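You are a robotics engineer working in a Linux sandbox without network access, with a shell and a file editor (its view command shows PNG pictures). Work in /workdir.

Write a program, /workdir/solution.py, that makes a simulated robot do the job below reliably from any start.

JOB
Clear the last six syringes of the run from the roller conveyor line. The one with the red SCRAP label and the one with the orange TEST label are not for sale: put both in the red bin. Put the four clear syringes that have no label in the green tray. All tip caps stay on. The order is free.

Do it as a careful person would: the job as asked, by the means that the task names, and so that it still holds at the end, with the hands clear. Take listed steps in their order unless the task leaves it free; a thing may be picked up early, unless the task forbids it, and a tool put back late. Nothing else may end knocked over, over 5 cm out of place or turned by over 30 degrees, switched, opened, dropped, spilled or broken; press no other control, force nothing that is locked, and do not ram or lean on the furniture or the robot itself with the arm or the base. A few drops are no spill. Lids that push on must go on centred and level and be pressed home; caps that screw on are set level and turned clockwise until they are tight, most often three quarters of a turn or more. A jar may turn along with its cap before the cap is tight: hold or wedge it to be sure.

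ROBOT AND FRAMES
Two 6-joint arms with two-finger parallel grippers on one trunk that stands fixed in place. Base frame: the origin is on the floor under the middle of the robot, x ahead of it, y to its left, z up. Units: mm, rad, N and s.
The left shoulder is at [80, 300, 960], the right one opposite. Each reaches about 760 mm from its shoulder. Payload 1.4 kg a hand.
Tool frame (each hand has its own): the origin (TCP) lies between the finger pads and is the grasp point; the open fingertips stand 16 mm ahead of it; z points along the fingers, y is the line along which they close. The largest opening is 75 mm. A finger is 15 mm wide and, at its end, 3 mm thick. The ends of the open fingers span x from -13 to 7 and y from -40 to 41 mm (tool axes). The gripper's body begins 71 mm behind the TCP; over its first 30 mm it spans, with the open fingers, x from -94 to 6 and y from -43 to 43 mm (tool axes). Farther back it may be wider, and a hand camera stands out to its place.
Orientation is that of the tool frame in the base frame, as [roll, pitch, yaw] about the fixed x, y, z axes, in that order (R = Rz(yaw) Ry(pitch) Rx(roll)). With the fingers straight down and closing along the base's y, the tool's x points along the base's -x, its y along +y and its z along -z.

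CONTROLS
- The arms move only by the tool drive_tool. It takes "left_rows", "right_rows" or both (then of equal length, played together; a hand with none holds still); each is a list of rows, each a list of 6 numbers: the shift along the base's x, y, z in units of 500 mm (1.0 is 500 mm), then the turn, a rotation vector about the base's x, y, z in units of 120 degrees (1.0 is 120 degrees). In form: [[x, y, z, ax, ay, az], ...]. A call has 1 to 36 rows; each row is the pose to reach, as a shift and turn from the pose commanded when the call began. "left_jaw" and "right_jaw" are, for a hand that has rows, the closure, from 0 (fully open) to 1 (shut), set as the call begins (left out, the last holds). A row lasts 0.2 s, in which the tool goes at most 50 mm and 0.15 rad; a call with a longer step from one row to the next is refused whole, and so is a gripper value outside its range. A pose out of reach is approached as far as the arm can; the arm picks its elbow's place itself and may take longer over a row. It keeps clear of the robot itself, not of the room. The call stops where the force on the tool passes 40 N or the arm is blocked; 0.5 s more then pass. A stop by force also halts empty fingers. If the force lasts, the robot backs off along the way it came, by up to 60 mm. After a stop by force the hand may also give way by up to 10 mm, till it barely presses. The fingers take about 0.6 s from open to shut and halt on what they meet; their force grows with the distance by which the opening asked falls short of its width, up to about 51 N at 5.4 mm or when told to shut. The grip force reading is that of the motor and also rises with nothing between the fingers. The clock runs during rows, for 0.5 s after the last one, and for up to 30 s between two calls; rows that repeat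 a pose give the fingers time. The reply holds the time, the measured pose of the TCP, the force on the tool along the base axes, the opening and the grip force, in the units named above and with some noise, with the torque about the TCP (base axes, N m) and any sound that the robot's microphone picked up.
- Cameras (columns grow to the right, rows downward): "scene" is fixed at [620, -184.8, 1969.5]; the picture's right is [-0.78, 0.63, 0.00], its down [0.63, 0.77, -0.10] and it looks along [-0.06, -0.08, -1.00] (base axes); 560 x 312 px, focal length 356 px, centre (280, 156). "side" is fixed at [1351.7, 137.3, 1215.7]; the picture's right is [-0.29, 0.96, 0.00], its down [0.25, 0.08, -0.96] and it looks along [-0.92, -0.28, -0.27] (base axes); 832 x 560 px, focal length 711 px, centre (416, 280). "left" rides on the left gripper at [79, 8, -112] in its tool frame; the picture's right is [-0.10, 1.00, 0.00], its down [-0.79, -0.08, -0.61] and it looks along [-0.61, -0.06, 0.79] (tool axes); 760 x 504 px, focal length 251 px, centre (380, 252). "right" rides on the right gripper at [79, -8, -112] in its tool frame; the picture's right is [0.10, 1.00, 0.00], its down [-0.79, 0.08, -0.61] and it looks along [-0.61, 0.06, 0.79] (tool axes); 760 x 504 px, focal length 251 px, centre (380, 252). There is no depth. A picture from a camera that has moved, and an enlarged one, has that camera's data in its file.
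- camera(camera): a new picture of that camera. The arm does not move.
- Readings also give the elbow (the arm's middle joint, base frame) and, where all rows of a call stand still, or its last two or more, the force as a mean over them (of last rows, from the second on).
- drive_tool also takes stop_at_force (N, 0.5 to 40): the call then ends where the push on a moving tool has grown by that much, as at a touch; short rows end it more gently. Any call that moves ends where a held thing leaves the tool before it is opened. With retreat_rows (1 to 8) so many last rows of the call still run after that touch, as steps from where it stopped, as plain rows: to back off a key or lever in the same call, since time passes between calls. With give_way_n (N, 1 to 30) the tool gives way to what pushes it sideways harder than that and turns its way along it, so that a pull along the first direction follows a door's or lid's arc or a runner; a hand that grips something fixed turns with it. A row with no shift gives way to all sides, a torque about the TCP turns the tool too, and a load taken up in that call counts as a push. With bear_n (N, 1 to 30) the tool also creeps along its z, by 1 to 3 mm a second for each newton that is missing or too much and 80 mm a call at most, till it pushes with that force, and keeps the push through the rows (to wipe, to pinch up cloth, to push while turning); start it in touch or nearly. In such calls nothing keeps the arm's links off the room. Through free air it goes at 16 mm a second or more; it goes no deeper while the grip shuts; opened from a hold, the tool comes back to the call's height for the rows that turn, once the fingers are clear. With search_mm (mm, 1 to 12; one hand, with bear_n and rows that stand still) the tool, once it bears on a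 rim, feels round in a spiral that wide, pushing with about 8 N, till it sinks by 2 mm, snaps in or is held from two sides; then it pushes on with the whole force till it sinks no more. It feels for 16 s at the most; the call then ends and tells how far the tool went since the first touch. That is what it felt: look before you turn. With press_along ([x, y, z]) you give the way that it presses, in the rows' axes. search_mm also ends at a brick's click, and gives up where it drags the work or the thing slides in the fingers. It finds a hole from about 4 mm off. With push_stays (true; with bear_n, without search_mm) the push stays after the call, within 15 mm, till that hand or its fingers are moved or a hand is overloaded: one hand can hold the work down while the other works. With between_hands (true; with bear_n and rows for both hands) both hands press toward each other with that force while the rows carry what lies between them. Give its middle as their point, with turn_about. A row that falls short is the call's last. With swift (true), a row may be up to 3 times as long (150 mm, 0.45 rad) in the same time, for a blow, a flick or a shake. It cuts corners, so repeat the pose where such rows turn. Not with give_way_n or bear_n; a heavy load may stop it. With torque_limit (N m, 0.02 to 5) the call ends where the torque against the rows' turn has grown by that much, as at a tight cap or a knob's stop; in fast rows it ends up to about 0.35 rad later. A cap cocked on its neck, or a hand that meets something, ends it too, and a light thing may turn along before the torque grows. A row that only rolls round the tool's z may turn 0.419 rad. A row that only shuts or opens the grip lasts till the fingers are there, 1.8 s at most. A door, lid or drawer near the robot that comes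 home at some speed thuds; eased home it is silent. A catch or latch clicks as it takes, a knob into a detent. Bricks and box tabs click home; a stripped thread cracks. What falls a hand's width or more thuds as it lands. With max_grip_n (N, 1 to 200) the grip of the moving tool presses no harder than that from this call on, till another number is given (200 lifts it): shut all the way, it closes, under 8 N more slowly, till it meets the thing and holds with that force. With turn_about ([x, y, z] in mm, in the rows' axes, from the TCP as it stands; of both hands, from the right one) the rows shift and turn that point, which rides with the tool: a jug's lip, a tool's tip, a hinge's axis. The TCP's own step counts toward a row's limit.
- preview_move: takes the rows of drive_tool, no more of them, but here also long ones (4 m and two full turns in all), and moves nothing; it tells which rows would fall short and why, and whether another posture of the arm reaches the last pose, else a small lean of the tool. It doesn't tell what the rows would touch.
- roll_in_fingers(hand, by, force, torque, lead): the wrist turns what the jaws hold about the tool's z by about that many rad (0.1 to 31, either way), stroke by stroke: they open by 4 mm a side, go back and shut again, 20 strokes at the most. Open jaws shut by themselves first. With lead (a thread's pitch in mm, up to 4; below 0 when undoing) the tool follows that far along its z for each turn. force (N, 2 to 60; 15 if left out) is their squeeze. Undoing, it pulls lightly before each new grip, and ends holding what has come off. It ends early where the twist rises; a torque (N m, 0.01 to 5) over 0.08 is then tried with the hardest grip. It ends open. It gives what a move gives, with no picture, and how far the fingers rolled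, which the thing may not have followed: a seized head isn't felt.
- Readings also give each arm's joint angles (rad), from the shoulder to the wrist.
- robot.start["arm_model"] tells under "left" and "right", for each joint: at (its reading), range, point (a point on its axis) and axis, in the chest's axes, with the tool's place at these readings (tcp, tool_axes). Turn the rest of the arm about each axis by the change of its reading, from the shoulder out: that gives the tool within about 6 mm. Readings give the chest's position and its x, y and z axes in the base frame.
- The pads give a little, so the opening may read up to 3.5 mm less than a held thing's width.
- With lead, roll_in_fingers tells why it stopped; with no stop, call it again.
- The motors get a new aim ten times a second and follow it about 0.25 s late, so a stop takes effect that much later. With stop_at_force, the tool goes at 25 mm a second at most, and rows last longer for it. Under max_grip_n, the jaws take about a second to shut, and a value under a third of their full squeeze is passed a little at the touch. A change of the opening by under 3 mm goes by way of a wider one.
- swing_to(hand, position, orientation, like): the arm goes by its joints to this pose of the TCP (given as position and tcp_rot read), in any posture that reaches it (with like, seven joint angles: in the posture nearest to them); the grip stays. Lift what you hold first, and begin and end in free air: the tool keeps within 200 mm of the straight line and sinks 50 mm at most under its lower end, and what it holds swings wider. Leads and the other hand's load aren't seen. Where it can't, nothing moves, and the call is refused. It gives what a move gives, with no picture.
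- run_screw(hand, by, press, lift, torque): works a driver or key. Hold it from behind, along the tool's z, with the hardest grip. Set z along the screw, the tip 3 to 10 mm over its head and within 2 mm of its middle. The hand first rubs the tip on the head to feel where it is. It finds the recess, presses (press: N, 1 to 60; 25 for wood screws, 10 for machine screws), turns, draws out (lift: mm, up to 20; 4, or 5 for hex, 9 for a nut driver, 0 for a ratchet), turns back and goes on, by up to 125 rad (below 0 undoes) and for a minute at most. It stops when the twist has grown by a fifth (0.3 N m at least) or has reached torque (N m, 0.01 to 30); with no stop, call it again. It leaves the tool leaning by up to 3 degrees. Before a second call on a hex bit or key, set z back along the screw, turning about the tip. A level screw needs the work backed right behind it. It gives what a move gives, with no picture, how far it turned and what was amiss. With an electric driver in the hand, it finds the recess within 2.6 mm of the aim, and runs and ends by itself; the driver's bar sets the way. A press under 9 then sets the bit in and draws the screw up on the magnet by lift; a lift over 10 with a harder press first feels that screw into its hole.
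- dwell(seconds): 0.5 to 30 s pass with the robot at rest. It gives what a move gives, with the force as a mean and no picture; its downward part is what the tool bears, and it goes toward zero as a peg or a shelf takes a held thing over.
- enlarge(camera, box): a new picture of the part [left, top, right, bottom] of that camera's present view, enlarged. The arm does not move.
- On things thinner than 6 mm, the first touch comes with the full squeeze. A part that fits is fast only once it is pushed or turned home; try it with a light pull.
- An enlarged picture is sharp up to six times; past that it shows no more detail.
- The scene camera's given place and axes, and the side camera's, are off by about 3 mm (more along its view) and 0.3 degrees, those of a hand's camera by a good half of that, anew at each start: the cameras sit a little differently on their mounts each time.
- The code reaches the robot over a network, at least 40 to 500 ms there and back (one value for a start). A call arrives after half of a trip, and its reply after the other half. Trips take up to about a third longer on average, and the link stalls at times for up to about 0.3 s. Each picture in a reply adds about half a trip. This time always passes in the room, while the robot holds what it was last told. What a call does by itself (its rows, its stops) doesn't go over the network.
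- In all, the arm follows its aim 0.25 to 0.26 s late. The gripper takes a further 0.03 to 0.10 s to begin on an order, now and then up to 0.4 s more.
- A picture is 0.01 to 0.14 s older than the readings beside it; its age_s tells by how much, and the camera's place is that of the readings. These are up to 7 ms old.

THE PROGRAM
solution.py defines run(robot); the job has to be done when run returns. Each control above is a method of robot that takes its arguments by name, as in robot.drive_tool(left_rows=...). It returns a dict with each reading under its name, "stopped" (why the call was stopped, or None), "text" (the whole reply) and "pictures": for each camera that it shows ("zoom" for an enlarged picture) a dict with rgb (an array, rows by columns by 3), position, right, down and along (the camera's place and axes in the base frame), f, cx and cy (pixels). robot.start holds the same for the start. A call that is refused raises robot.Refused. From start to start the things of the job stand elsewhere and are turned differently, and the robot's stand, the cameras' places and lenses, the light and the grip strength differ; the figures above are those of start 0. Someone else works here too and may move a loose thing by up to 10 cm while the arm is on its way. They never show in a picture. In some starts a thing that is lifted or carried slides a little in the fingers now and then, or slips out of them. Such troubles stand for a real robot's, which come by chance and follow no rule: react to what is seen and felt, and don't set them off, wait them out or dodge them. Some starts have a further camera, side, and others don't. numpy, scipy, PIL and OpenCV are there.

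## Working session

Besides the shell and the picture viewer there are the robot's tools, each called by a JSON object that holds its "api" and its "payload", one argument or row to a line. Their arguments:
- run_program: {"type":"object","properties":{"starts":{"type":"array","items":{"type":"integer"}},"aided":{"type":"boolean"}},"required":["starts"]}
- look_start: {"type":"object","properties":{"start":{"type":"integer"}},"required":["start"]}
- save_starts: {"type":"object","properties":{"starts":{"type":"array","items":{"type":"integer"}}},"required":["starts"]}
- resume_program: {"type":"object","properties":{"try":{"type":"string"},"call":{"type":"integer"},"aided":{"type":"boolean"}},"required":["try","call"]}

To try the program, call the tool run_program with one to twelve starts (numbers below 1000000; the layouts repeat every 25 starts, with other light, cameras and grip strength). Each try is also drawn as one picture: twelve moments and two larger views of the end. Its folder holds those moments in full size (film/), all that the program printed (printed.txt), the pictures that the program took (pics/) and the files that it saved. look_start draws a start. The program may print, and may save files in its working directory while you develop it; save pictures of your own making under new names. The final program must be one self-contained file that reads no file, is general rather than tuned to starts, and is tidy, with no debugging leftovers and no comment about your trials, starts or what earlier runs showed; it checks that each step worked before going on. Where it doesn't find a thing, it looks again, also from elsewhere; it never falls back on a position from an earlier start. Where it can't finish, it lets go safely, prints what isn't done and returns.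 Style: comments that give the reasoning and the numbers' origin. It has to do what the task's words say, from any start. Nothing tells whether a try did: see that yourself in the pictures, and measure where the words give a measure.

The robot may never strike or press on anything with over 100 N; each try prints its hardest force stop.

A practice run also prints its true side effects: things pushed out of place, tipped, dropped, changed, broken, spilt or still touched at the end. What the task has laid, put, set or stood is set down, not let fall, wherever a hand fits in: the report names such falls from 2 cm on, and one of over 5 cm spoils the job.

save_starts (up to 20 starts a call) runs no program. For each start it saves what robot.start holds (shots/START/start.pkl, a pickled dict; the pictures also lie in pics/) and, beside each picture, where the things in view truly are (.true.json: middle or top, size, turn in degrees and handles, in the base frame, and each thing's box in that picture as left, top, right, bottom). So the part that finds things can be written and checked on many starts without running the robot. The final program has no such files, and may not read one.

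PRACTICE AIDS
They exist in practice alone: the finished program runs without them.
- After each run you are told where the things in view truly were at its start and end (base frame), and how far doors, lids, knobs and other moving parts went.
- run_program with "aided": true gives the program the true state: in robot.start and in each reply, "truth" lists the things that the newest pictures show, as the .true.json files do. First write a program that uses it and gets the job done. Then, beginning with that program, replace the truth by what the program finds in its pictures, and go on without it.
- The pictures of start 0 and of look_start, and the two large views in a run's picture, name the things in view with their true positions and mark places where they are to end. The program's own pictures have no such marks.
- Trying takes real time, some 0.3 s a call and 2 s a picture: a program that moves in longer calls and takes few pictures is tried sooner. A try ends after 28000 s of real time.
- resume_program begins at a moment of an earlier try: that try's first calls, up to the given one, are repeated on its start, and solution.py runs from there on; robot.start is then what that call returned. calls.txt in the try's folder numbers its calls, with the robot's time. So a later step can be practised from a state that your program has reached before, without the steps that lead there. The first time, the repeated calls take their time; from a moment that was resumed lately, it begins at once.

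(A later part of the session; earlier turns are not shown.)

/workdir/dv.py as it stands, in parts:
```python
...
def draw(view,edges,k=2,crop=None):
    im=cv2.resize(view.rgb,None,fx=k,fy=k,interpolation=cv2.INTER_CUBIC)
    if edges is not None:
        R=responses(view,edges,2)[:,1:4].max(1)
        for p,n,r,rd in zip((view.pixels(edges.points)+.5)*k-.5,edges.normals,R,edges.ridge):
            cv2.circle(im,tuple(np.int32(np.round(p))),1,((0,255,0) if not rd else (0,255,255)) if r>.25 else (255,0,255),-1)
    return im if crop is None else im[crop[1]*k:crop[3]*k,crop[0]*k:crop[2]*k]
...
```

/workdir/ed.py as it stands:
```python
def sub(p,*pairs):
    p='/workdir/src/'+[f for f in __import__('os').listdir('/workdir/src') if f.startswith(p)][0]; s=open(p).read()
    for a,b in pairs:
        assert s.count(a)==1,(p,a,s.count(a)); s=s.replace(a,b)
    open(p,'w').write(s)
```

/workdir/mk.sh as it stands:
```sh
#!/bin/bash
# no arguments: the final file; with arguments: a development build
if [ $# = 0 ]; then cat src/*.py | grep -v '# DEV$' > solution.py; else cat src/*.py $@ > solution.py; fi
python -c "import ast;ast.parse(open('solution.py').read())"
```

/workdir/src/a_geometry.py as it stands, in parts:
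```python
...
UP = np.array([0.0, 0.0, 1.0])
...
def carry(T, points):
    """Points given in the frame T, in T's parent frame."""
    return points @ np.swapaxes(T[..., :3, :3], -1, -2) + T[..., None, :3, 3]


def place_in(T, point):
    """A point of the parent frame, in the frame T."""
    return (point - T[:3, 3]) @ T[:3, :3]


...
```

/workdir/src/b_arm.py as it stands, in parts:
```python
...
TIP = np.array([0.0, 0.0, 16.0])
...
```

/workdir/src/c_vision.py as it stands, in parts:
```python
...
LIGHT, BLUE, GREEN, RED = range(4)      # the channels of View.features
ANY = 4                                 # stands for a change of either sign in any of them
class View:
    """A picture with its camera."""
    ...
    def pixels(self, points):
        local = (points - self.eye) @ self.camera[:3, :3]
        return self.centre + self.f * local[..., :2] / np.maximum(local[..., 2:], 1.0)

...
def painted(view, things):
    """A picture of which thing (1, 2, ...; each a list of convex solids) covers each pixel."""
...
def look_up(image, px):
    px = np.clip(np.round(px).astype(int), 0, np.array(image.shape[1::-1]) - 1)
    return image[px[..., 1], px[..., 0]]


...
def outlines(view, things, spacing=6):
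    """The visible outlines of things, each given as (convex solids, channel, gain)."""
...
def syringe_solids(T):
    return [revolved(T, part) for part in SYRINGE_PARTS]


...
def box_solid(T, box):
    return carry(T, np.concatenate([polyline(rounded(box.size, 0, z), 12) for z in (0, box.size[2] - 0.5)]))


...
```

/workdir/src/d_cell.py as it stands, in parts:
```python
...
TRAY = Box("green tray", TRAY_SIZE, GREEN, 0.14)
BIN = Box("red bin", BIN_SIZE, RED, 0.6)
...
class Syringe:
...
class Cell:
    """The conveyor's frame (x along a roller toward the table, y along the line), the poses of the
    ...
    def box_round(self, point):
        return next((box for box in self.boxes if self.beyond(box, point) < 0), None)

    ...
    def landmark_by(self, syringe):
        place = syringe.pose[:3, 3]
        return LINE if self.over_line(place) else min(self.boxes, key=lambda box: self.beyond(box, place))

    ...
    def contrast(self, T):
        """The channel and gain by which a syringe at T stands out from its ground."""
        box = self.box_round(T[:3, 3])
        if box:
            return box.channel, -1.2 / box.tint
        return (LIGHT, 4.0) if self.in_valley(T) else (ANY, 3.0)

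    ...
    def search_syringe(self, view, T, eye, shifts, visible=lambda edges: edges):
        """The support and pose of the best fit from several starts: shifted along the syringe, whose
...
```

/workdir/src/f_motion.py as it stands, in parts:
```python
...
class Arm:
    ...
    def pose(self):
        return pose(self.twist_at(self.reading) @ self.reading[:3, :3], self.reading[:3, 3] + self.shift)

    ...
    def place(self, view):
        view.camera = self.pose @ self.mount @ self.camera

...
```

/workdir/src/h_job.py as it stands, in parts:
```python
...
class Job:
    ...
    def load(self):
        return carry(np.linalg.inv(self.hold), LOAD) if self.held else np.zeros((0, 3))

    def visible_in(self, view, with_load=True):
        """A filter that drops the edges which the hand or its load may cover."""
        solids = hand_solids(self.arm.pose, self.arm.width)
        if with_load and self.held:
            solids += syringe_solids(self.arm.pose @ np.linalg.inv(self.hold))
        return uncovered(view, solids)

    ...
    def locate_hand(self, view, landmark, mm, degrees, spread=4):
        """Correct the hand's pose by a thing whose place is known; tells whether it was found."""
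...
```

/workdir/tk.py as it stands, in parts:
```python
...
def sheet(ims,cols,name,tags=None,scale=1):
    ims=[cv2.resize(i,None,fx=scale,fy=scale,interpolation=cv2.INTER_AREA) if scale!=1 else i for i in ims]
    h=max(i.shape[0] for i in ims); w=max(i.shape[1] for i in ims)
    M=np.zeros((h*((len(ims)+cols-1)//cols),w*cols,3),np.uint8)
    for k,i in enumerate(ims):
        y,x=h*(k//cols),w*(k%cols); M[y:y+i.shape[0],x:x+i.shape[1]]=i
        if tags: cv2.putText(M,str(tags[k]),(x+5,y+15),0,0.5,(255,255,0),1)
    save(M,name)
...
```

View /workdir/runs/043_start307/film.png

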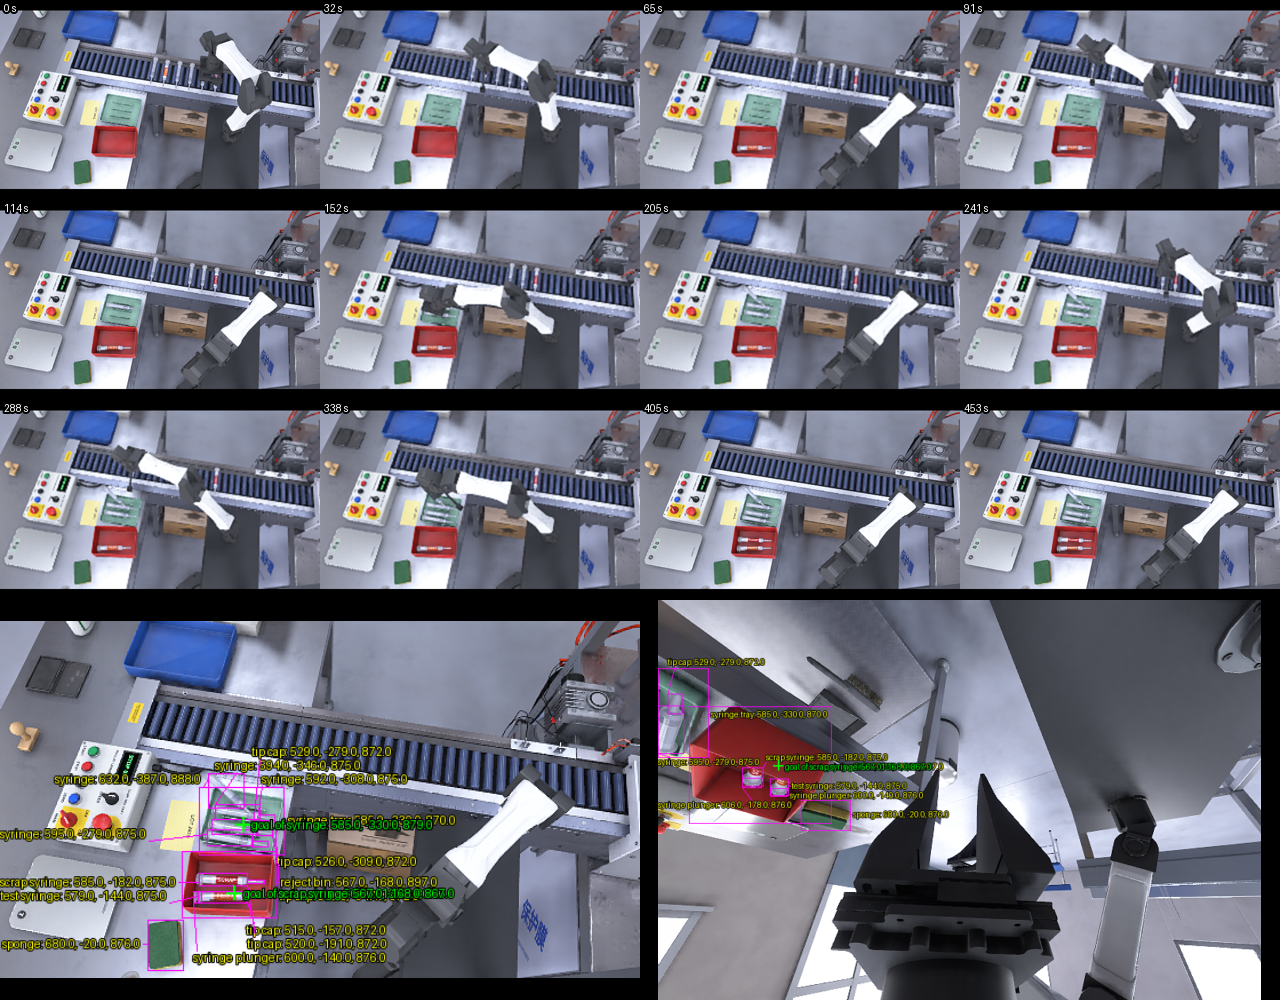

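```bash
cd /workdir && awk '$1>=404.7 && $1<=416.2' runs/043_start307/notes.txt | grep -E "fit [0-9]|TROUBLE|spot \[ 62" | cut -c1-140; python3 - <<'E'
import cv2, tk, re
L=[l for l in open('runs/043_start307/notes.txt') if re.search(r'fit \d',l) and 404<float(l.split()[0])<416.3]
ns=[int(l.split()[2]) for l in L]
ims=[cv2.imread(f'runs/043_start307/fit{n:03d}.jpg')[...,::-1][:330,130:630] for n in ns[:6]]
tk.sheet(ims,3,'a',tags=[str(n) for n in ns[:6]],scale=1.0)
E
```

```text
404.7 spot [ 626. -392.  887.] 148 0.46 0.75 L0.00
416.2  fit 85 sight* 1.00 0.98 [ 0.1 -0.   0.1] [ 0.1  0.  -0. ]
416.2  fit 86 search_syringe* 0.46 0.12 [ 1.4 -0.3  3.3] [-1.8 -2.9 -0.4]
416.2  fit 87 search_syringe* 0.23 0.07 [-0.5  0.3 -0.5] [-0.8 -1.3 -5.8]
416.2  fit 88 search_syringe* 0.44 0.11 [-8.1  5.6  1.2] [-1.8 -3.  -0.3]
416.2  fit 89 search_syringe* 0.31 0.04 [-6.5  3.8  0.2] [-0.1 -0.1 -1.3]
416.2  fit 90 search_syringe* 0.46 0.02 [ 7.7 -4.4  2.9] [-0.2 -0.3  0. ]
416.2  fit 91 search_syringe* 0.32 0.04 [-2.1  1.6  1.1] [-0.3 -0.5 -0.7]
416.2 TROUBLE a syringe is not where it was
```

View /workdir/view/a.png

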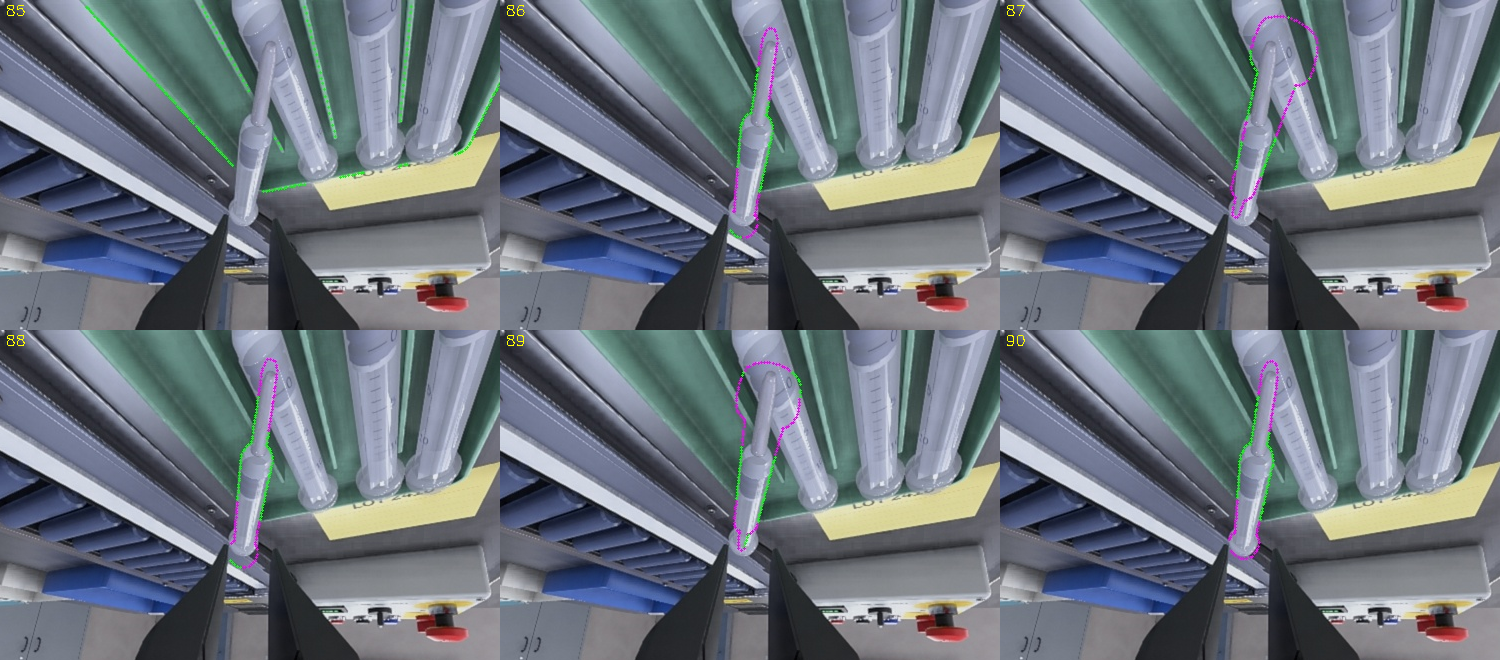

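```bash
cd /workdir && grep -n "state'\]" dev.py | cut -c1-600; cat t_state.py | cut -c1-260; cat dv.py | cut -c1-200; ls runs/*/log.pkl | wc -l; grep -l "dev drop" runs/*/notes.txt | tr '\n' ' '; grep -n "def sight_syringe" -A16 src/h_job.py
```

```text
40:    LOG[-1]['state']=copy.deepcopy(dict(shift=s.shift,twist=s.twist,width=s.width,hold=j.hold,held=j.held and (j.held.pose,j.held.labelled),line=c.line,boxes={b.name:T for b,T in c.boxes.items()},syr=[(y.pose,y.labelled) for y in c.syringes],fit=len(FITS))); return v
from dv import *
np.set_printoptions(linewidth=200,suppress=True)
for a in sys.argv[1:]:
    r,s,t=a.split(':'); D=pickle.load(open('runs/%03d_start%s/log.pkl'%(int(r),s),'rb')); tt=0
    for e in D['log']:
        tt=e.get('time',tt)
        if 'state' in e and tt>=float(t):
            S=e['state']; T=S['boxes']['green tray']; print(a,tt)
            for P,l in S['syr']:
                L=np.linalg.inv(T)@P
                if abs(L[:2,3]).max()<100: print('  ',L[:3,3].round(1),np.degrees([heading_of(L),np.arcsin(L[2,0])]).round(1))
            break
import glob,pickle,time,sys
exec(''.join(open(f).read() for f in sorted(glob.glob('/workdir/src/[a-g]_*.py'))))
from tk import sheet,save,lastrun,load
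import truth as TR
def draw(view,edges,k=2,crop=None):
    im=cv2.resize(view.rgb,None,fx=k,fy=k,interpolation=cv2.INTER_CUBIC)
    if edges is not None:
        R=responses(view,edges,2)[:,1:4].max(1)
        for p,n,r,rd in zip((view.pixels(edges.points)+.5)*k-.5,edges.normals,R,edges.ridge):
            cv2.circle(im,tuple(np.int32(np.round(p))),1,((0,255,0) if not rd else (0,255,255)) if r>.25 else (255,0,255),-1)
    return im if crop is None else im[crop[1]*k:crop[3]*k,crop[0]*k:crop[2]*k]
def true_world(T):
    W={'syr':[]}
    ch=[t for t in T if t['name']=='roller chain'][0]; ax=-np.array(ch['axis']); ax=unit(ax); h=np.arctan2(ax[1],ax[0])+np.pi/2
    for t in T:
        if t['name'].endswith('syringe'):
            hh=np.radians(t['yaw'])+np.pi/2; hh=hh if np.cos(hh-h)>0 else hh+np.pi
            W['syr'].append((level(*t['centre'],hh)@level(9.5,0,0,0),t['name']))
        if t['name']=='syringe tray': W['tray']=level(*t['centre'][:2],TABLE_Z,np.radians(t['yaw']+90))
        if t['name']=='reject bin': W['bin']=level(*t['centre'][:2],TABLE_Z,np.radians(t['yaw']+90))
    L=level(*ch['centre'][:2],ROLLER_Z,h)
    ys=np.array([place_in(L,S[:3,3])[1] for S,_ in W['syr']]); ph=np.angle(np.exp(2j*np.pi*ys/PITCH).sum())/2/np.pi*PITCH
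    W['line']=L@level(0,ph+PITCH/2,0,0)
    for i,(S,n) in enumerate(W['syr']):
        l=place_in(W['line'],S[:3,3]); W['syr'][i]=(W['line']@level(l[0],(np.round(l[1]/PITCH-.5)+.5)*PITCH,VALLEY_Z-ROLLER_Z,0),n)
    return W
def note(*a): pass
127
runs/016_start2/notes.txt runs/016_start25/notes.txt runs/016_start9/notes.txt runs/018_start1/notes.txt runs/018_start14/notes.txt runs/018_start2/notes.txt runs/018_start23/notes.txt runs/018_start25/notes.txt runs/018_start9/notes.txt runs/020_start1/notes.txt runs/020_start10/notes.txt runs/020_start11/notes.txt runs/020_start13/notes.txt runs/020_start20/notes.txt runs/020_start22/notes.txt runs/020_start25/notes.txt runs/020_start3/notes.txt runs/020_start5/notes.txt runs/020_start7/notes.txt runs/043_start301/notes.txt runs/043_start307/notes.txt runs/043_start313/notes.txt runs/043_start319/notes.txt runs/043_start322/notes.txt runs/043_start324/notes.txt 177:    def sight_syringe(self, view, syringe, rough=False):
178-        """Correct a syringe's pose; from above, it may even have been seen the wrong way round."""
179-        cell, visible = self.cell, self.visible_in(view)
180-        if rough:
181-            support, T = cell.search_syringe(view, syringe.pose, syringe.pose[:3, 3] + 1e4 * UP, [0, -12, 12], visible)
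182-        else:
183-            fit = cell.fit_syringe(view, syringe.pose, 3, visible)
184-            support, T = fit.support, fit.move @ syringe.pose
185-        # Glare may bleach the ground along one whole side of it.
186-        if support < (0.55 if rough else 0.4) or (rough and is_bare_roller(view, cell, T)):
187-            raise Trouble("a syringe is not where it was")
188-        syringe.pose = T
189-
190-    def sight_load(self, view):
191-        """Measure how the syringe sits in the fingers; it can slide and swivel between the pads."""
192-        self.check_grip()
193-        tool, visible = self.arm.pose, self.visible_in(view, with_load=False)
```

```bash
cd /workdir && cat > t_loose.py <<'E'
"replay close looks at loose syringes in or on a box, with several ways of choosing the contrast"
import re
from dv import *
exec(open('/workdir/src/h_job.py').read())
np.set_printoptions(suppress=True,linewidth=200)
def variants(job,view,syr):
    cell,past=job.cell,job.visible_in(view)
    others=[solid for s in cell.syringes if s is not syr for solid in syringe_solids(s.pose)]
    col=painted(view,[[box_solid(T,b) for b,T in cell.boxes.items()],others])==1
    def mixed(e):
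        e=past(e)
        if e:
            p=(e.gain<0)&~look_up(col,view.pixels(e.points)+3*e.normals); e.channel[p],e.gain[p]=ANY,3.0
        return e
    def anyc(e):
        e=past(e)
        if e: e.channel[:],e.gain[:]=ANY,3.0
        return e
    return dict(old=past,mixed=mixed,any=anyc)
ims=[];tags=[]
for d in sorted(glob.glob('runs/*/log.pkl')):
    dd=d[:-8]
    try: txt=open(dd+'/notes.txt').read()
    except: continue
    names={int(m[1]):m[2] for m in re.finditer(r' fit (\d+) (\S+)',txt)}
    if not re.search('dev drop|Backing|TROUBLE',txt): continue
    D=pickle.load(open(d,'rb')); job=None
    for e in D['log']:
        S=e.get('state')
        if not S or S['held'] or S['line'] is None or names.get(S['fit']+1)!='search_syringe*': continue
        if job is None:
            try: job=Job(type('R',(),dict(start=D['start'])))
            except Exception as x: print(dd,'skip',x); break
        p=dict(e['pics']['right']); p['rgb']=cv2.imdecode(p['rgb'],1); view=View(p); a=job.arm
        a.shift,a.twist,a.width=S['shift'],S['twist'],S['width']; a.reading=view.camera@np.linalg.inv(a.camera); a.place(view)
        c=job.cell=Cell(S['line']); c.boxes={b:S['boxes'][b.name] for b in (TRAY,BIN)}; c.syringes=[Syringe(*y) for y in S['syr']]
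        tip=carry(a.pose,TIP[None])[0]
        syr=min(c.syringes,key=lambda s:np.hypot(max(abs(place_in(s.pose,tip)[0])-60,0),place_in(s.pose,tip*[1,1,0]+[0,0,s.pose[2,3]])[1]))
        box=c.box_round(syr.pose[:3,3])
        if not box: continue
        job.locate_hand(view,c.landmark_by(syr),7,3)
        out=''
        for n,vis in variants(job,view,syr).items():
            sup,T=c.search_syringe(view,syr.pose,syr.pose[:3,3]+1e4*UP,[0,-12,12],vis)
            out+=' | %s %.2f %s%s'%(n,sup,place_in(syr.pose,T[:3,3]).round().astype(int),' flip' if T[:3,0]@syr.pose[:3,0]<0 else '')
            if n=='mixed':
                ed=vis(outlines(view,[(syringe_solids(T),*c.contrast(T))],3)); ims.append(draw(view,ed,1,(200,0,560,300))); tags.append('%s:%d'%(dd[5:],e['n']))
        print(dd[5:],e['n'],box.name[:3],out,flush=True)
sheet(ims[-20:],5,'a',tags=tags[-20:],scale=0.9)
E
timeout 560 python3 t_loose.py
```

```text
018_start14 129 gre  | old 0.71 [4 0 2] | mixed 0.86 [-2  0  3] | any 0.85 [-4  0  2]
018_start14 212 gre  | old 0.91 [ 5 -1  3] | mixed 0.91 [ 3 -1  2] | any 0.97 [ 1 -1  0]
018_start14 238 gre  | old 0.93 [ 3 -1  2] | mixed 0.95 [ 2 -1  1] | any 0.98 [ 1 -1  0]
018_start2 277 red  | old 0.00 [0 0 0] | mixed 0.00 [0 0 0] | any 0.00 [0 0 0]
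018_start2 279 gre  | old 0.81 [ 1 -1  1] | mixed 0.88 [2 0 1] | any 0.96 [-3  0  1]
018_start23 127 red  | old 0.00 [0 0 0] | mixed 0.00 [0 0 0] | any 0.00 [0 0 0]
018_start23 163 red  | old 0.00 [0 0 0] | mixed 0.00 [0 0 0] | any 0.00 [0 0 0]
018_start23 199 red  | old 0.00 [0 0 0] | mixed 0.00 [0 0 0] | any 0.00 [0 0 0]
018_start23 223 red  | old 0.00 [0 0 0] | mixed 0.00 [0 0 0] | any 0.00 [0 0 0]
018_start23 247 red  | old 0.00 [0 0 0] | mixed 0.00 [0 0 0] | any 0.00 [0 0 0]
018_start23 271 red  | old 0.00 [0 0 0] | mixed 0.00 [0 0 0] | any 0.00 [0 0 0]
018_start23 311 gre  | old 0.99 [12 21 -5] | mixed 0.98 [13 21 -5] | any 0.76 [-10   2   0] flip
018_start23 352 gre  | old 1.00 [14 11 -3] | mixed 1.00 [14 11 -3] | any 0.99 [15 12 -2]
018_start23 388 gre  | old 0.91 [14 11 -4] | mixed 0.91 [14 11 -4] | any 0.97 [14 11 -4]
018_start23 419 gre  | old 0.99 [ 8 -2  0] | mixed 0.99 [ 8 -2  0] | any 1.00 [ 7 -2  0]
018_start23 474 gre  | old 0.97 [23  9 -2] | mixed 0.97 [23  9 -2] | any 0.91 [19  9 -2]
018_start23 476 red  | old 0.14 [-15   8  58] flip | mixed 0.59 [-8  9 55] flip | any 0.59 [-28  10  67]
018_start23 498 gre  | old 0.83 [-16  10  -2] | mixed 0.94 [-18  11  -2] | any 0.93 [-19  11  -2]
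018_start23 502 gre  | old 0.82 [ 16 -17   1] | mixed 0.88 [ 16 -17   2] | any 0.69 [-4 -1  0]
018_start23 550 gre  | old 0.99 [8 0 0] | mixed 0.99 [8 0 0] | any 1.00 [7 0 0]
018_start23 576 gre  | old 0.92 [-13   6  -1] | mixed 0.91 [-14   7  -1] | any 0.99 [-13   6  -1]
018_start23 602 gre  | old 0.97 [14 18 -5] | mixed 0.99 [15 18 -4] | any 0.99 [15 19 -4]
018_start25 67 gre  | old 0.76 [3 0 1] | mixed 0.76 [3 0 1] | any 0.93 [1 0 0]
018_start25 84 gre  | old 0.66 [3 0 1] | mixed 0.67 [1 0 0] | any 0.87 [-12   2  -6]
018_start25 335 red  | old 0.00 [0 0 0] | mixed 0.00 [0 0 0] | any 0.00 [0 0 0]
018_start25 339 gre  | old 0.93 [4 2 1] | mixed 0.93 [-1  1  2] | any 0.93 [-1  2  1]
018_start25 366 gre  | old 0.98 [6 1 4] | mixed 0.95 [6 1 4] | any 0.99 [5 1 3]
018_start25 459 gre  | old 0.68 [3 0 1] | mixed 0.67 [3 0 1] | any 0.94 [2 0 1]
018_start25 476 gre  | old 0.62 [-8  0 -6] | mixed 0.63 [2 0 1] | any 0.81 [0 1 1]
018_start9 221 gre  | old 0.71 [-4 -1  0] | mixed 0.92 [-4 -1  0] | any 0.99 [-4 -1  0]
020_start10 39 gre  | old 0.84 [0 0 0] | mixed 0.93 [0 0 1] | any 0.98 [-1  0  0]
020_start10 99 gre  | old 0.79 [5 0 3] flip | mixed 0.90 [4 0 2] | any 0.90 [4 0 2]
020_start10 101 gre  | old 0.84 [ 2  0 -1] | mixed 0.96 [-3  0 -1] flip | any 0.97 [-2  0 -1] flip
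020_start13 232 red  | old 0.85 [5 1 2] | mixed 0.85 [5 1 2] | any 0.97 [2 1 1]
020_start13 274 gre  | old 0.88 [ 4 -1  0] | mixed 0.94 [ 5 -1  0] | any 1.00 [ 5 -1  0]
020_start13 317 gre  | old 0.85 [4 2 0] | mixed 0.92 [3 1 0] | any 0.98 [3 2 0]
020_start13 356 gre  | old 0.85 [ 1 -9 -1] | mixed 0.89 [ 1 -9 -1] | any 0.98 [ 0 -9 -1]
020_start13 360 red  | old 0.11 [14 -6 -2] flip | mixed 0.35 [ 0 -4 20] flip | any 0.57 [ 3 -6  6] flip
020_start13 382 gre  | old 0.80 [6 5 0] | mixed 0.92 [11  5  1] | any 0.92 [2 5 1]
020_start13 428 gre  | old 0.83 [ 9 -1 -1] | mixed 0.90 [12 -2  0] | any 0.90 [ 7 -1 -1]
020_start13 430 gre  | old 0.94 [2 0 0] | mixed 0.98 [1 0 0] | any 1.00 [1 1 0]
020_start13 432 red  | old 0.60 [13  0 30] | mixed 0.60 [13  0 30] | any 0.60 [13  0 30]
020_start13 454 gre  | old 0.85 [4 4 0] | mixed 0.93 [4 4 0] | any 0.96 [3 4 0]
020_start13 456 gre  | old 0.94 [1 2 0] | mixed 0.94 [0 2 0] | any 1.00 [-1  2  0]
020_start13 495 gre  | old 0.85 [-1 -9 -1] | mixed 0.88 [-2 -9 -1] | any 1.00 [-4 -9 -1]
020_start13 532 gre  | old 0.88 [  2 -10  -1] | mixed 0.94 [  2 -10  -1] | any 0.98 [  1 -10  -1]
020_start13 570 gre  | old 0.92 [ 2 -9 -1] | mixed 0.89 [ 1 -9 -1] | any 0.96 [ 1 -9 -1]
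020_start13 614 gre  | old 0.84 [3 0 0] | mixed 0.94 [4 0 0] | any 0.98 [2 1 0]
020_start13 616 red  | old 0.24 [ 11 -11  -6] flip | mixed 0.41 [ 10 -10  -7] flip | any 0.62 [ 12 -18  -5] flip
020_start13 638 gre  | old 0.85 [5 4 0] | mixed 0.94 [10  3  1] | any 0.94 [2 4 0]
020_start13 640 gre  | old 0.92 [2 1 0] | mixed 0.96 [2 1 0] | any 1.00 [2 1 0]
020_start13 642 red  | old 0.16 [ 3  2 67] | mixed 0.28 [-10  -6  58] flip | any 0.55 [ -1 -10  64] flip
020_start13 664 gre  | old 0.80 [6 1 0] | mixed 0.88 [4 1 0] | any 0.94 [4 1 0]
020_start13 666 gre  | old 0.96 [3 1 0] | mixed 1.00 [3 1 0] | any 1.00 [3 1 0]
020_start3 131 gre  | old 1.00 [ 5 -1  9] | mixed 1.00 [ 5 -1  9] | any 0.98 [ 5 -1  8]
039_start425 22 red  | old 0.61 [4 0 2] | mixed 0.61 [4 0 2] | any 0.91 [1 1 1]
039_start425 24 red  | old 0.79 [ -3 -14  10] flip | mixed 0.49 [-11   6  18] flip | any 0.82 [-1  6 14] flip
039_start425 47 red  | old 0.62 [4 0 2] | mixed 0.62 [4 0 2] | any 0.95 [1 1 1]
043_start307 140 gre  | old 0.48 [-1 -1  1] | mixed 0.83 [-1  0  0] | any 0.91 [-1  0  0]
043_start307 214 gre  | old 0.47 [-2 -1  2] | mixed 0.85 [-2  0  1] | any 0.92 [-1  0  1]
043_start307 266 gre  | old 0.45 [-2 -1  2] | mixed 0.87 [-1  0  1] | any 0.93 [-1  0  1]
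043_start307 281 gre  | old 0.49 [-2  0  3] | mixed 0.88 [0 0 3] | any 0.92 [0 0 3]
043_start313 68 gre  | old 0.66 [-14  -1   1] | mixed 0.91 [-15  -1   1] | any 0.95 [-15  -1   1]
043_start313 167 gre  | old 0.92 [11  6  2] | mixed 0.94 [4 6 1] | any 0.98 [4 7 1]
043_start313 198 gre  | old 0.88 [5 6 0] | mixed 0.96 [5 6 0] | any 0.98 [3 6 1]
043_start313 229 gre  | old 0.88 [12  6  2] | mixed 0.92 [6 7 0] | any 0.94 [4 7 1]
043_start313 260 gre  | old 0.90 [12  6  1] | mixed 0.92 [6 6 0] | any 0.96 [5 6 0]
043_start313 291 gre  | old 0.88 [7 7 0] | mixed 0.98 [7 6 0] | any 0.94 [5 7 0]
043_start313 335 gre  | old 0.88 [11  6  1] | mixed 0.92 [6 6 0] | any 0.98 [5 6 0]
043_start313 385 red  | old 0.83 [5 1 2] | mixed 0.83 [5 1 2] | any 0.95 [1 0 2]
043_start313 387 gre  | old 0.88 [5 6 0] | mixed 0.94 [4 6 0] | any 0.96 [3 6 1]
043_start313 389 gre  | old 0.90 [10 -3  1] | mixed 0.96 [ 6 -2 -1] | any 0.98 [ 6 -2 -1]
043_start313 429 red  | old 0.80 [4 0 2] | mixed 0.80 [4 0 2] | any 0.97 [1 0 2]
043_start313 477 red  | old 0.82 [4 1 2] | mixed 0.82 [4 1 2] | any 0.96 [2 0 2]
043_start313 481 gre  | old 0.86 [ 8 -4  1] | mixed 1.00 [ 4 -3 -1] | any 0.98 [ 3 -3 -1]
043_start319 105 red  | old 0.94 [ 3 -2  1] | mixed 0.94 [ 3 -2  1] | any 0.98 [ 3 -2  1]
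043_start319 107 red  | old 0.00 [0 0 0] | mixed 0.00 [0 0 0] | any 0.00 [0 0 0]
043_start319 113 gre  | old 0.77 [4 0 2] | mixed 0.91 [4 0 3] | any 0.92 [2 0 2]
043_start319 166 gre  | old 0.66 [2 0 2] | mixed 0.91 [0 0 1] | any 0.94 [-1  0  0]
```

```bash
cd /workdir && python3 - <<'E'
from ed import sub
sub('h',('''        cell, visible = self.cell, self.visible_in(view)
        if rough:
            support, T = cell.search_syringe(''','''        cell, past_hand = self.cell, self.visible_in(view)
        others = [solid for s in cell.syringes if s is not syringe for solid in syringe_solids(s.pose)]
        coloured = painted(view, [[box_solid(T, box) for box, T in cell.boxes.items()], others]) == 1

        def visible(edges):
            if edges:
                # Where it juts out of a box or lies over another syringe, its ground has no colour.
                is_coloured = look_up(coloured, view.pixels(edges.points) + 3 * edges.normals)
                plain = np.isin(edges.channel, (GREEN, RED)) & ~is_coloured
                edges.channel[plain], edges.gain[plain] = ANY, 3.0
            return past_hand(edges)

        if rough:
            support, T = cell.search_syringe('''))
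E
grep -E "CALL|TROUBLE|^ *[0-9.]+ ---|grasp" runs/043_start313/notes.txt | cut -c1-150 | head -30; grep -n "CALL" runs/043_start307/notes.txt; awk '$2>=190 && $2<=206' runs/043_start307/calls.txt | tr '\n' ';'; cat x_resume.py
```

```text
  3.7 --- [ 679. -405.  890.] False 18.0
 14.1 grasp [-37. -45.  -0.] 29.0 26.0
 44.6 --- [ 634. -449.  890.] False 18.0
 53.4 grasp [-31. -45.  -0.] 7.0 53.0
 67.9 CALL drop [ 626. -163.  983.]
 69.4 CALL 53 None heard: thud
 71.6 TROUBLE dev drop
 80.5 --- [ 626. -178.  889.] False 18.0
 88.7 grasp [ 16. -37.   0.] 7.0 31.0
118.9 --- [ 589. -494.  890.] False 18.0
128.0 grasp [-26. -45.  -0.] 19.0 97.0
162.2 --- [ 541. -536.  890.] True 18.0
175.5 grasp [-19. -30.  -0.] -12.0 43.0
192.7 CALL drop [ 571. -280.  938.]
194.3 CALL 141 None heard: thud, thud
196.6 TROUBLE dev drop
231.1 --- [ 766. -339.  900.] False 7.5
238.3 TROUBLE the fingers cannot get at a syringe
275.8 --- [ 747. -352.  900.] False 18.0
283.1 TROUBLE a syringe is not where it was
321.7 --- [ 741. -358.  900.] False 18.0
329.0 TROUBLE a syringe is not where it was
367.4 --- [ 737. -375.  899.] False 18.0
374.9 TROUBLE the fingers cannot get at a syringe
412.2 --- [ 721. -357.  890.] True 7.5
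419.5 grasp [-44. -45.  -8.] 59.0 21.0
475.1 --- [ 433. -653.  890.] True 18.0
483.2 grasp [ -2. -22.  -0.] 1.0 49.0
554.2 --- [ 770. -316.  890.] False 7.5
561.4 grasp [-47. -45. -25.] 59.0 21.0
223:190.9 CALL drop [ 578. -481.  958.]
342:257.7 CALL drop [ 575. -542.  937.]
123 190.9 s drive_tool;124 192.6 s drive_tool;125 195.2 s drive_tool;126 197.1 s drive_tool;127 198.9 s drive_tool;128 200.0 s drive_tool;129 205.4 s drive_tool;130 205.6 s camera;131 206.0 s enlarge;

_run2=run
def run(robot):
    robot.start.setdefault("arm_model",{'left': {'at': [0.00017, 0.466, 0.0, 1.62577, 1.04947, 1.57865, -0.00541], 'range': [[-2.58309, 3.01942], [-1.53589, 2.05949], [0.0, 0.0], [0.03491, 3.05433], [-1.53589, 1.53589], [0.03491, 3.10669], [-2.05949, 2.05949]], 'point': [[60.0, 300.0, -40.9], [80.0, 300.0, 0.0], [80.0, 300.0, 0.0], [198.6, 300.0, 235.9], [441.0, 299.9, 166.0], [480.5, 299.9, 92.0], [441.0, 300.2, 56.7]], 'axis': [[0.0, 0.0, -1.0], [0.0002, 1.0, 0.0], [0.0, 0.0, 0.0], [0.0002, 1.0, 0.0], [0.0002, 1.0, 0.0], [1.0, -0.0002, 0.0004], [-0.0004, -0.0078, 1.0]], 'slides': [False, False, False, False, False, False, False], 'tcp': [397.1, 301.5, -74.3], 'tool_axes': [[-1.0, 0.0056, -0.0004], [0.0056, 1.0, 0.0078], [0.0004, 0.0078, -1.0]]}, 'right': {'at': [-0.00367, 0.46722, 0.0, 1.62804, 1.04353, 1.57743, -0.00436], 'range': [[-2.58309, 3.01942], [-1.53589, 2.05949], [0.0, 0.0], [0.03491, 3.05433], [-1.53589, 1.53589], [0.03491, 3.10669], [-2.05949, 2.05949]], 'point': [[60.0, -300.0, -40.9], [80.0, -300.0, 0.0], [80.0, -300.0, 0.0], [198.9, -300.5, 235.7], [441.0, -301.3, 164.9], [480.7, -301.5, 91.1], [441.3, -301.6, 55.6]], 'axis': [[0.0, 0.0, 1.0], [0.0036, 1.0, 0.0], [0.0, 0.0, 0.0], [0.0036, 1.0, 0.0], [0.0036, 1.0, 0.0], [-1.0, 0.0036, -0.0028], [0.0028, -0.0067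, -1.0]], 'slides': [False, False, False, False, False, False, False], 'tcp': [397.7, -302.5, -75.5], 'tool_axes': [[-1.0, -0.0008, -0.0028], [-0.0008, 1.0, -0.0067], [0.0028, -0.0067, -1.0]]}})
    robot.start["pictures"]=robot.camera(camera="right")["pictures"]
    _run2(robot)
```

View /workdir/runs/043_start313/film.png

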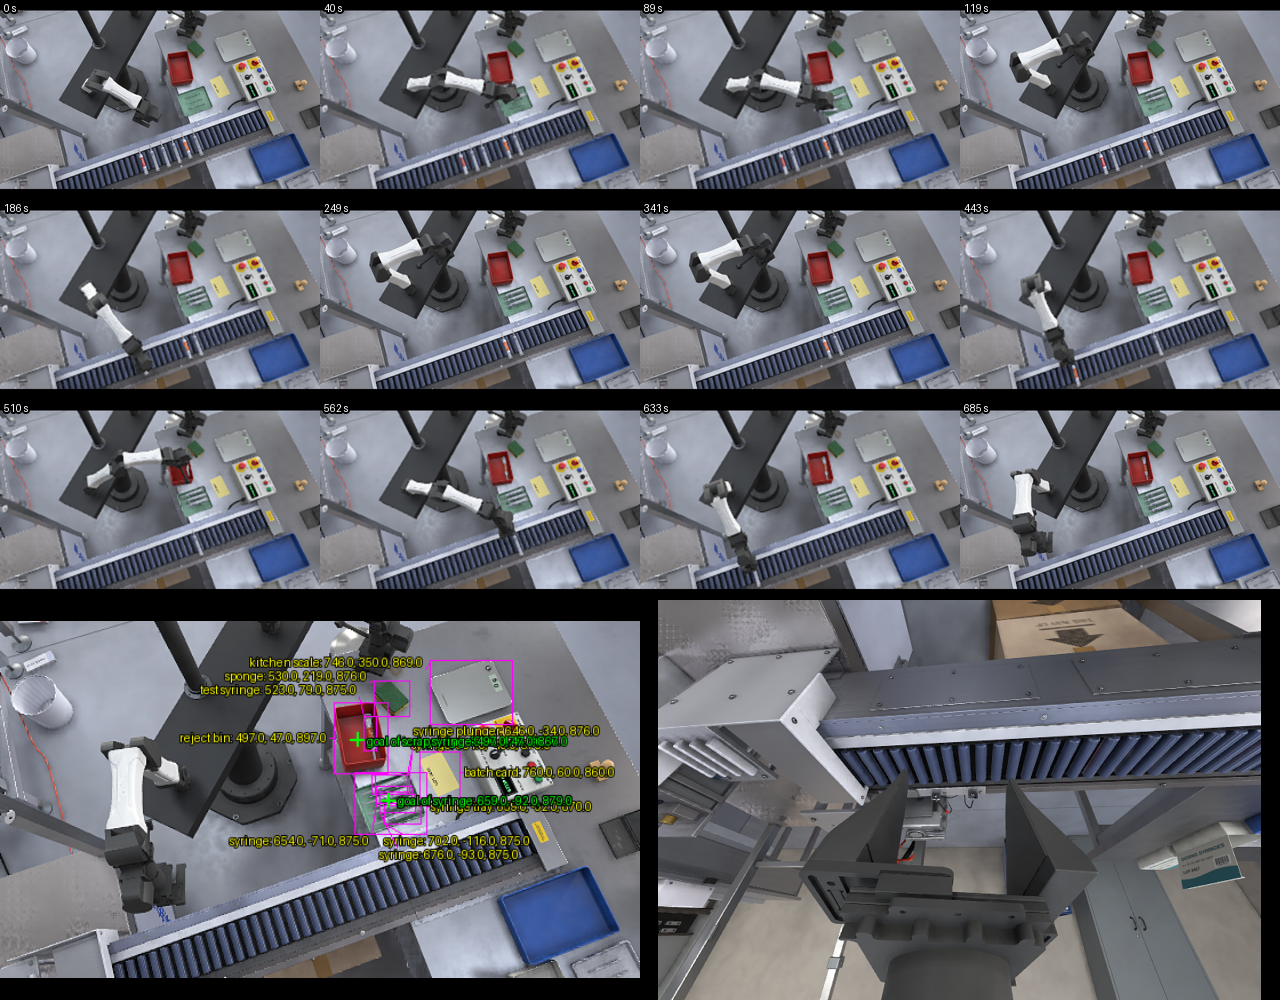

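```bash
cd /workdir && for f in runs/*/printed.txt; do d=$(dirname $f); if grep -q -E "not between the fingers|askew|leaves the tool|left the|slip" $f && ! grep -q "dev drop" $f; then echo "$d: $(grep -E 'not between the fingers|askew|leaves the tool|left the|slip' $f | sort | uniq -c | tr '\n' ' ' | cut -c1-170)"; fi; done; ls -d runs/* | wc -l; sed -n 1,200p t_band.py | head -5; grep -n "def carry_to" -A18 src/h_job.py
```

```text
runs/011_start30:       1 Looking again, since the barrel is not between the fingers. 
runs/012_start25:       1 244.4 CALL 195 stopped in row 3 (right hand): the held thing left the tool; the commanded pose is now the measured one e       1 363.2 CALL 271 stopped in row 4 (
runs/012_start30:       1 Looking again, since the syringe sits askew in the fingers. 
runs/012_start38:       1  72.0 CALL 53 stopped in row 5 (right hand): the held thing left the tool; the commanded pose is now the measured one e       1 104.2 CALL 72 stopped in row 1 (ri
runs/013_start50:       1  26.4 CALL 20 stopped in row 3 (right hand): the held thing left the tool; the commanded pose is now the measured one e       1  63.0 CALL 39 stopped in row 5 (ri
runs/013_start63:       1  22.1 CALL 19 stopped in row 3 (right hand): the held thing left the tool; the commanded pose is now the measured one e       1  55.6 CALL 39 stopped in row 4 (ri
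runs/013_start75:       1 Looking again, since the syringe sits askew in the fingers. 
runs/013_start88:       1  61.5 CALL 41 stopped in row 3 (right hand): the held thing left the tool; the commanded pose is now the measured one e       1 Looking again, since a move was st
runs/014_start50:       2 Looking again, since the syringe sits askew in the fingers. 
runs/014_start63:       2 Looking again, since the syringe sits askew in the fingers. 
runs/014_start75:       2 Looking again, since the syringe sits askew in the fingers. 
runs/015_start100:       1  52.9 CALL 30 stopped in row 6 (right hand): the held thing left the tool; the commanded pose is now the measured one e       1 Backing off, since a move was stop
runs/015_start54:       3 Backing off, since the syringe sits askew in the fingers. 
runs/024_start11:       1 Backing off, since the syringe is not between the fingers. 
runs/024_start18:       1 Backing off, since the syringe is not between the fingers. 
runs/024_start20:       1 Backing off, since the syringe is not between the fingers. 
runs/024_start24:       1 Backing off, since the syringe is not between the fingers. 
196
from t_joint import *
rows=[]
ds=sorted(glob.glob('runs/021_*')+glob.glob('runs/023_*'))
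for k,d in enumerate(ds):
    o=series(d)
296:    def carry_to(self, goal, cell):
297-        """Carry the syringe along the conveyor and over the table, not across the gap to the floor.
298-        The hand stays higher than the bin near the boxes, since these may have been moved."""
299-        arm = self.arm
300-        blocks = cell.blocks() + [block(T, 0, 0, 200, 200, TABLE_Z + box.size[2]) for box, T in cell.boxes.items()]
301-        ends = [place for place in (arm.pose[:3, 3], goal[:3, 3]) if cell.over_line(place)]
302-        if len(ends) == 1:
303-            across, _, height = place_in(cell.line, ends[0])
304-            corner = carry(cell.line, np.array([[across, place_in(cell.line, cell.boxes[TRAY][:3, 3])[1], height]]))[0]
305-            way = polyline([ends[0], corner], 10)
306-            way = way[np.linalg.norm((way - arm.reach.foot)[:, :2], axis=1) < 580]
307-            if len(way) > 3:
308-                on_line = arm.pose if cell.over_line(arm.pose[:3, 3]) else goal
309-                arm.travel(pose(on_line[:3, :3], way[-1]), cell.blocks(), self.load())
310-        arm.travel(goal, blocks, self.load())
311-        self.check_grip()
312-
313-    def set_down(self, release):
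314-        """Lower the syringe, let go and draw the hand out."""
```

```bash
cd /workdir && ./mk.sh dev.py x_resume.py && md5sum solution.py; awk '$2>=253 && $2<=275' runs/043_start307/calls.txt | tr '\n' ';'
```

```text
2a8c3f6eda473148489301c7b15afc31  solution.py
164 256.5 s drive_tool;165 257.7 s drive_tool;166 259.4 s drive_tool;167 262.0 s drive_tool;168 263.9 s drive_tool;169 265.7 s drive_tool;170 266.6 s drive_tool;171 272.4 s drive_tool;172 272.6 s camera;173 273.0 s enlarge;174 273.3 s enlarge;175 273.7 s enlarge;176 274.0 s enlarge;177 274.4 s enlarge;178 274.7 s enlarge;
```

{"api": "resume_program", "payload": {
  "try": "043_start307",
  "call": 128
}}

```text
start 307: the program ran to its end; ended at 383 s after 125 calls; force stops 0; side effects: none; picture: runs/044_start307/film.png
truly, at the start (base frame, mm): syringe middle [471.0, -568.0, 890.0], turned 0.0 degrees; syringe tray middle [585.0, -330.0, 870.0], turned 90.0 degrees; syringe middle [344.0, -567.0, 890.0], turned 0.0 degrees; syringe middle [281.0, -566.0, 890.0], turned 0.0 degrees; syringe middle [217.0, -567.0, 890.0], turned 0.0 degrees; test syringe middle [408.0, -563.0, 890.0], turned 180.0 degrees; reject bin middle [567.0, -170.0, 897.0], turned 98.0 degrees; scrap syringe middle [154.0, -563.0, 890.0], turned 180.0 degrees; tip cap middle [153.0, -497.0, 890.0], turned 180.0 degrees; syringe plunger middle [154.0, -584.0, 890.0], slid to -0.0 (shut 0.0, open 66.0); tip cap middle [217.0, -501.0, 891.0], turned 0.0 degrees; syringe plunger middle [217.0, -588.0, 890.0], slid to 0.0 (shut 0.0, open 66.0); tip cap middle [281.0, -500.0, 891.0], turned 0.0 degrees; syringe plunger middle [281.0, -587.0, 890.0], slid to 0.0 (shut 0.0, open 66.0); roller chain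 middle [296.0, -560.0, 879.0], slid to -0.0 (shut -4.0, open 36.0); tip cap middle [344.0, -501.0, 891.0], turned 0.0 degrees
truly, at the end (base frame, mm): syringe middle [592.0, -310.0, 875.0], turned 90.0 degrees; syringe tray middle [585.0, -330.0, 870.0], turned 90.0 degrees; syringe middle [594.0, -346.0, 875.0], turned 89.0 degrees; syringe middle [592.0, -378.0, 875.0], turned -89.0 degrees; syringe middle [599.0, -283.0, 875.0], turned 92.0 degrees; test syringe middle [579.0, -146.0, 875.0], turned -78.0 degrees; reject bin middle [567.0, -170.0, 897.0], turned 98.0 degrees; scrap syringe middle [586.0, -192.0, 875.0], turned -82.0 degrees; tip cap middle [515.0, -159.0, 872.0], turned -78.0 degrees; tip cap middle [520.0, -202.0, 872.0], turned -82.0 degrees; tip cap middle [533.0, -284.0, 872.0], turned 92.0 degrees; tip cap middle [526.0, -311.0, 872.0], turned 90.0 degrees; syringe plunger middle [600.0, -142.0, 876.0], slid to -0.0 (shut 0.0, open 66.0); tip cap middle [528.0, -347.0, 872.0], turned 89.0 degrees; syringe plunger middle [606.0, -189.0, 876.0], slid to -0.0 (shut 0.0, open 66.0); sponge middle [680.0, -20.0, 876.0]
truly, parts that move: syringe plunger slides from 0 (shut) to 66 (open) mm: -0 at the start, -0 to -0 on the way, -0 at the end; roller chain slides from -4 (shut) to 36 (open) mm: -0 at the start, -0 to -0 on the way, -0 at the end; conveyor emergency stop slides from 0 (shut) to 8 (open) mm: 0 at the start, 0 to 0 on the way, 0 at the end; speed dial turns from 0 (shut) to 100 (open) degrees: 50 at the start, 50 to 50 on the way, 50 at the end
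Backing off, since the syringe sits askew in the fingers.
Done: 4 of 4 syringes seen in the green tray.
Done: 2 of 2 syringes seen in the red bin.
```

```bash
cd /workdir && grep -E "TROUBLE|^ *[0-9.]+ (---|grasp|load|shut|pressed|release)" runs/044_start307/notes.txt | cut -c1-150 | head -16; python3 - <<'E'
import cv2, tk, glob
fs=sorted(glob.glob('runs/044_start307/pics/*_right.png'))[1:10]
tk.sheet([cv2.imread(f)[...,::-1][:360,180:580] for f in fs[:8]],4,'a',tags=[f[-13:-10] for f in fs[:8]],scale=0.9)
E
```

```text
205.6 --- [ 627. -393.  885.] False 18.0
218.2 grasp [-23. -33.   0.] 15.0 44.0
227.8 pressed [-0.7 -0.5 -2.4]
230.1 shut 17.1 [-0.5  0.2 -4.1]
232.1 load 0.95 0.95 [ 0.1 -0.1  0. ] [ 0.  -0.2  0.3]
232.1 release 17 [ 588.4 -388.6   14.6] [ 10. -30. -12.] 72.0
234.8 load 0.52 0.52 [ 3.2 -0.1  3. ] [0.  3.1 0.8]
234.8 TROUBLE the syringe sits askew in the fingers
238.6 release 3 [ 474.5 -574.2   18.8] [-58. -30.  -6.] 77.0
244.8 release 17 [ 588.4 -388.5   14.6] [ 10. -30. -12.] 63.0
256.6 load 0.95 0.95 [-0.5 -0.  -0.3] [ 0.   0.4 -0.1]
256.6 release 16 [ 588.4 -388.5   14.2] [ 10. -30. -12.] 60.0
259.5 load 0.97 0.97 [0.4 0.  0.1] [-0.  -0.1 -0.3]
259.5 release 16 [ 588.4 -388.5   14.3] [ 10. -30. -12.] 65.0
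272.1 --- [ 221. -565.  890.] False 18.0
283.6 grasp [-32. -32.   0.] 3.0 113.0
```

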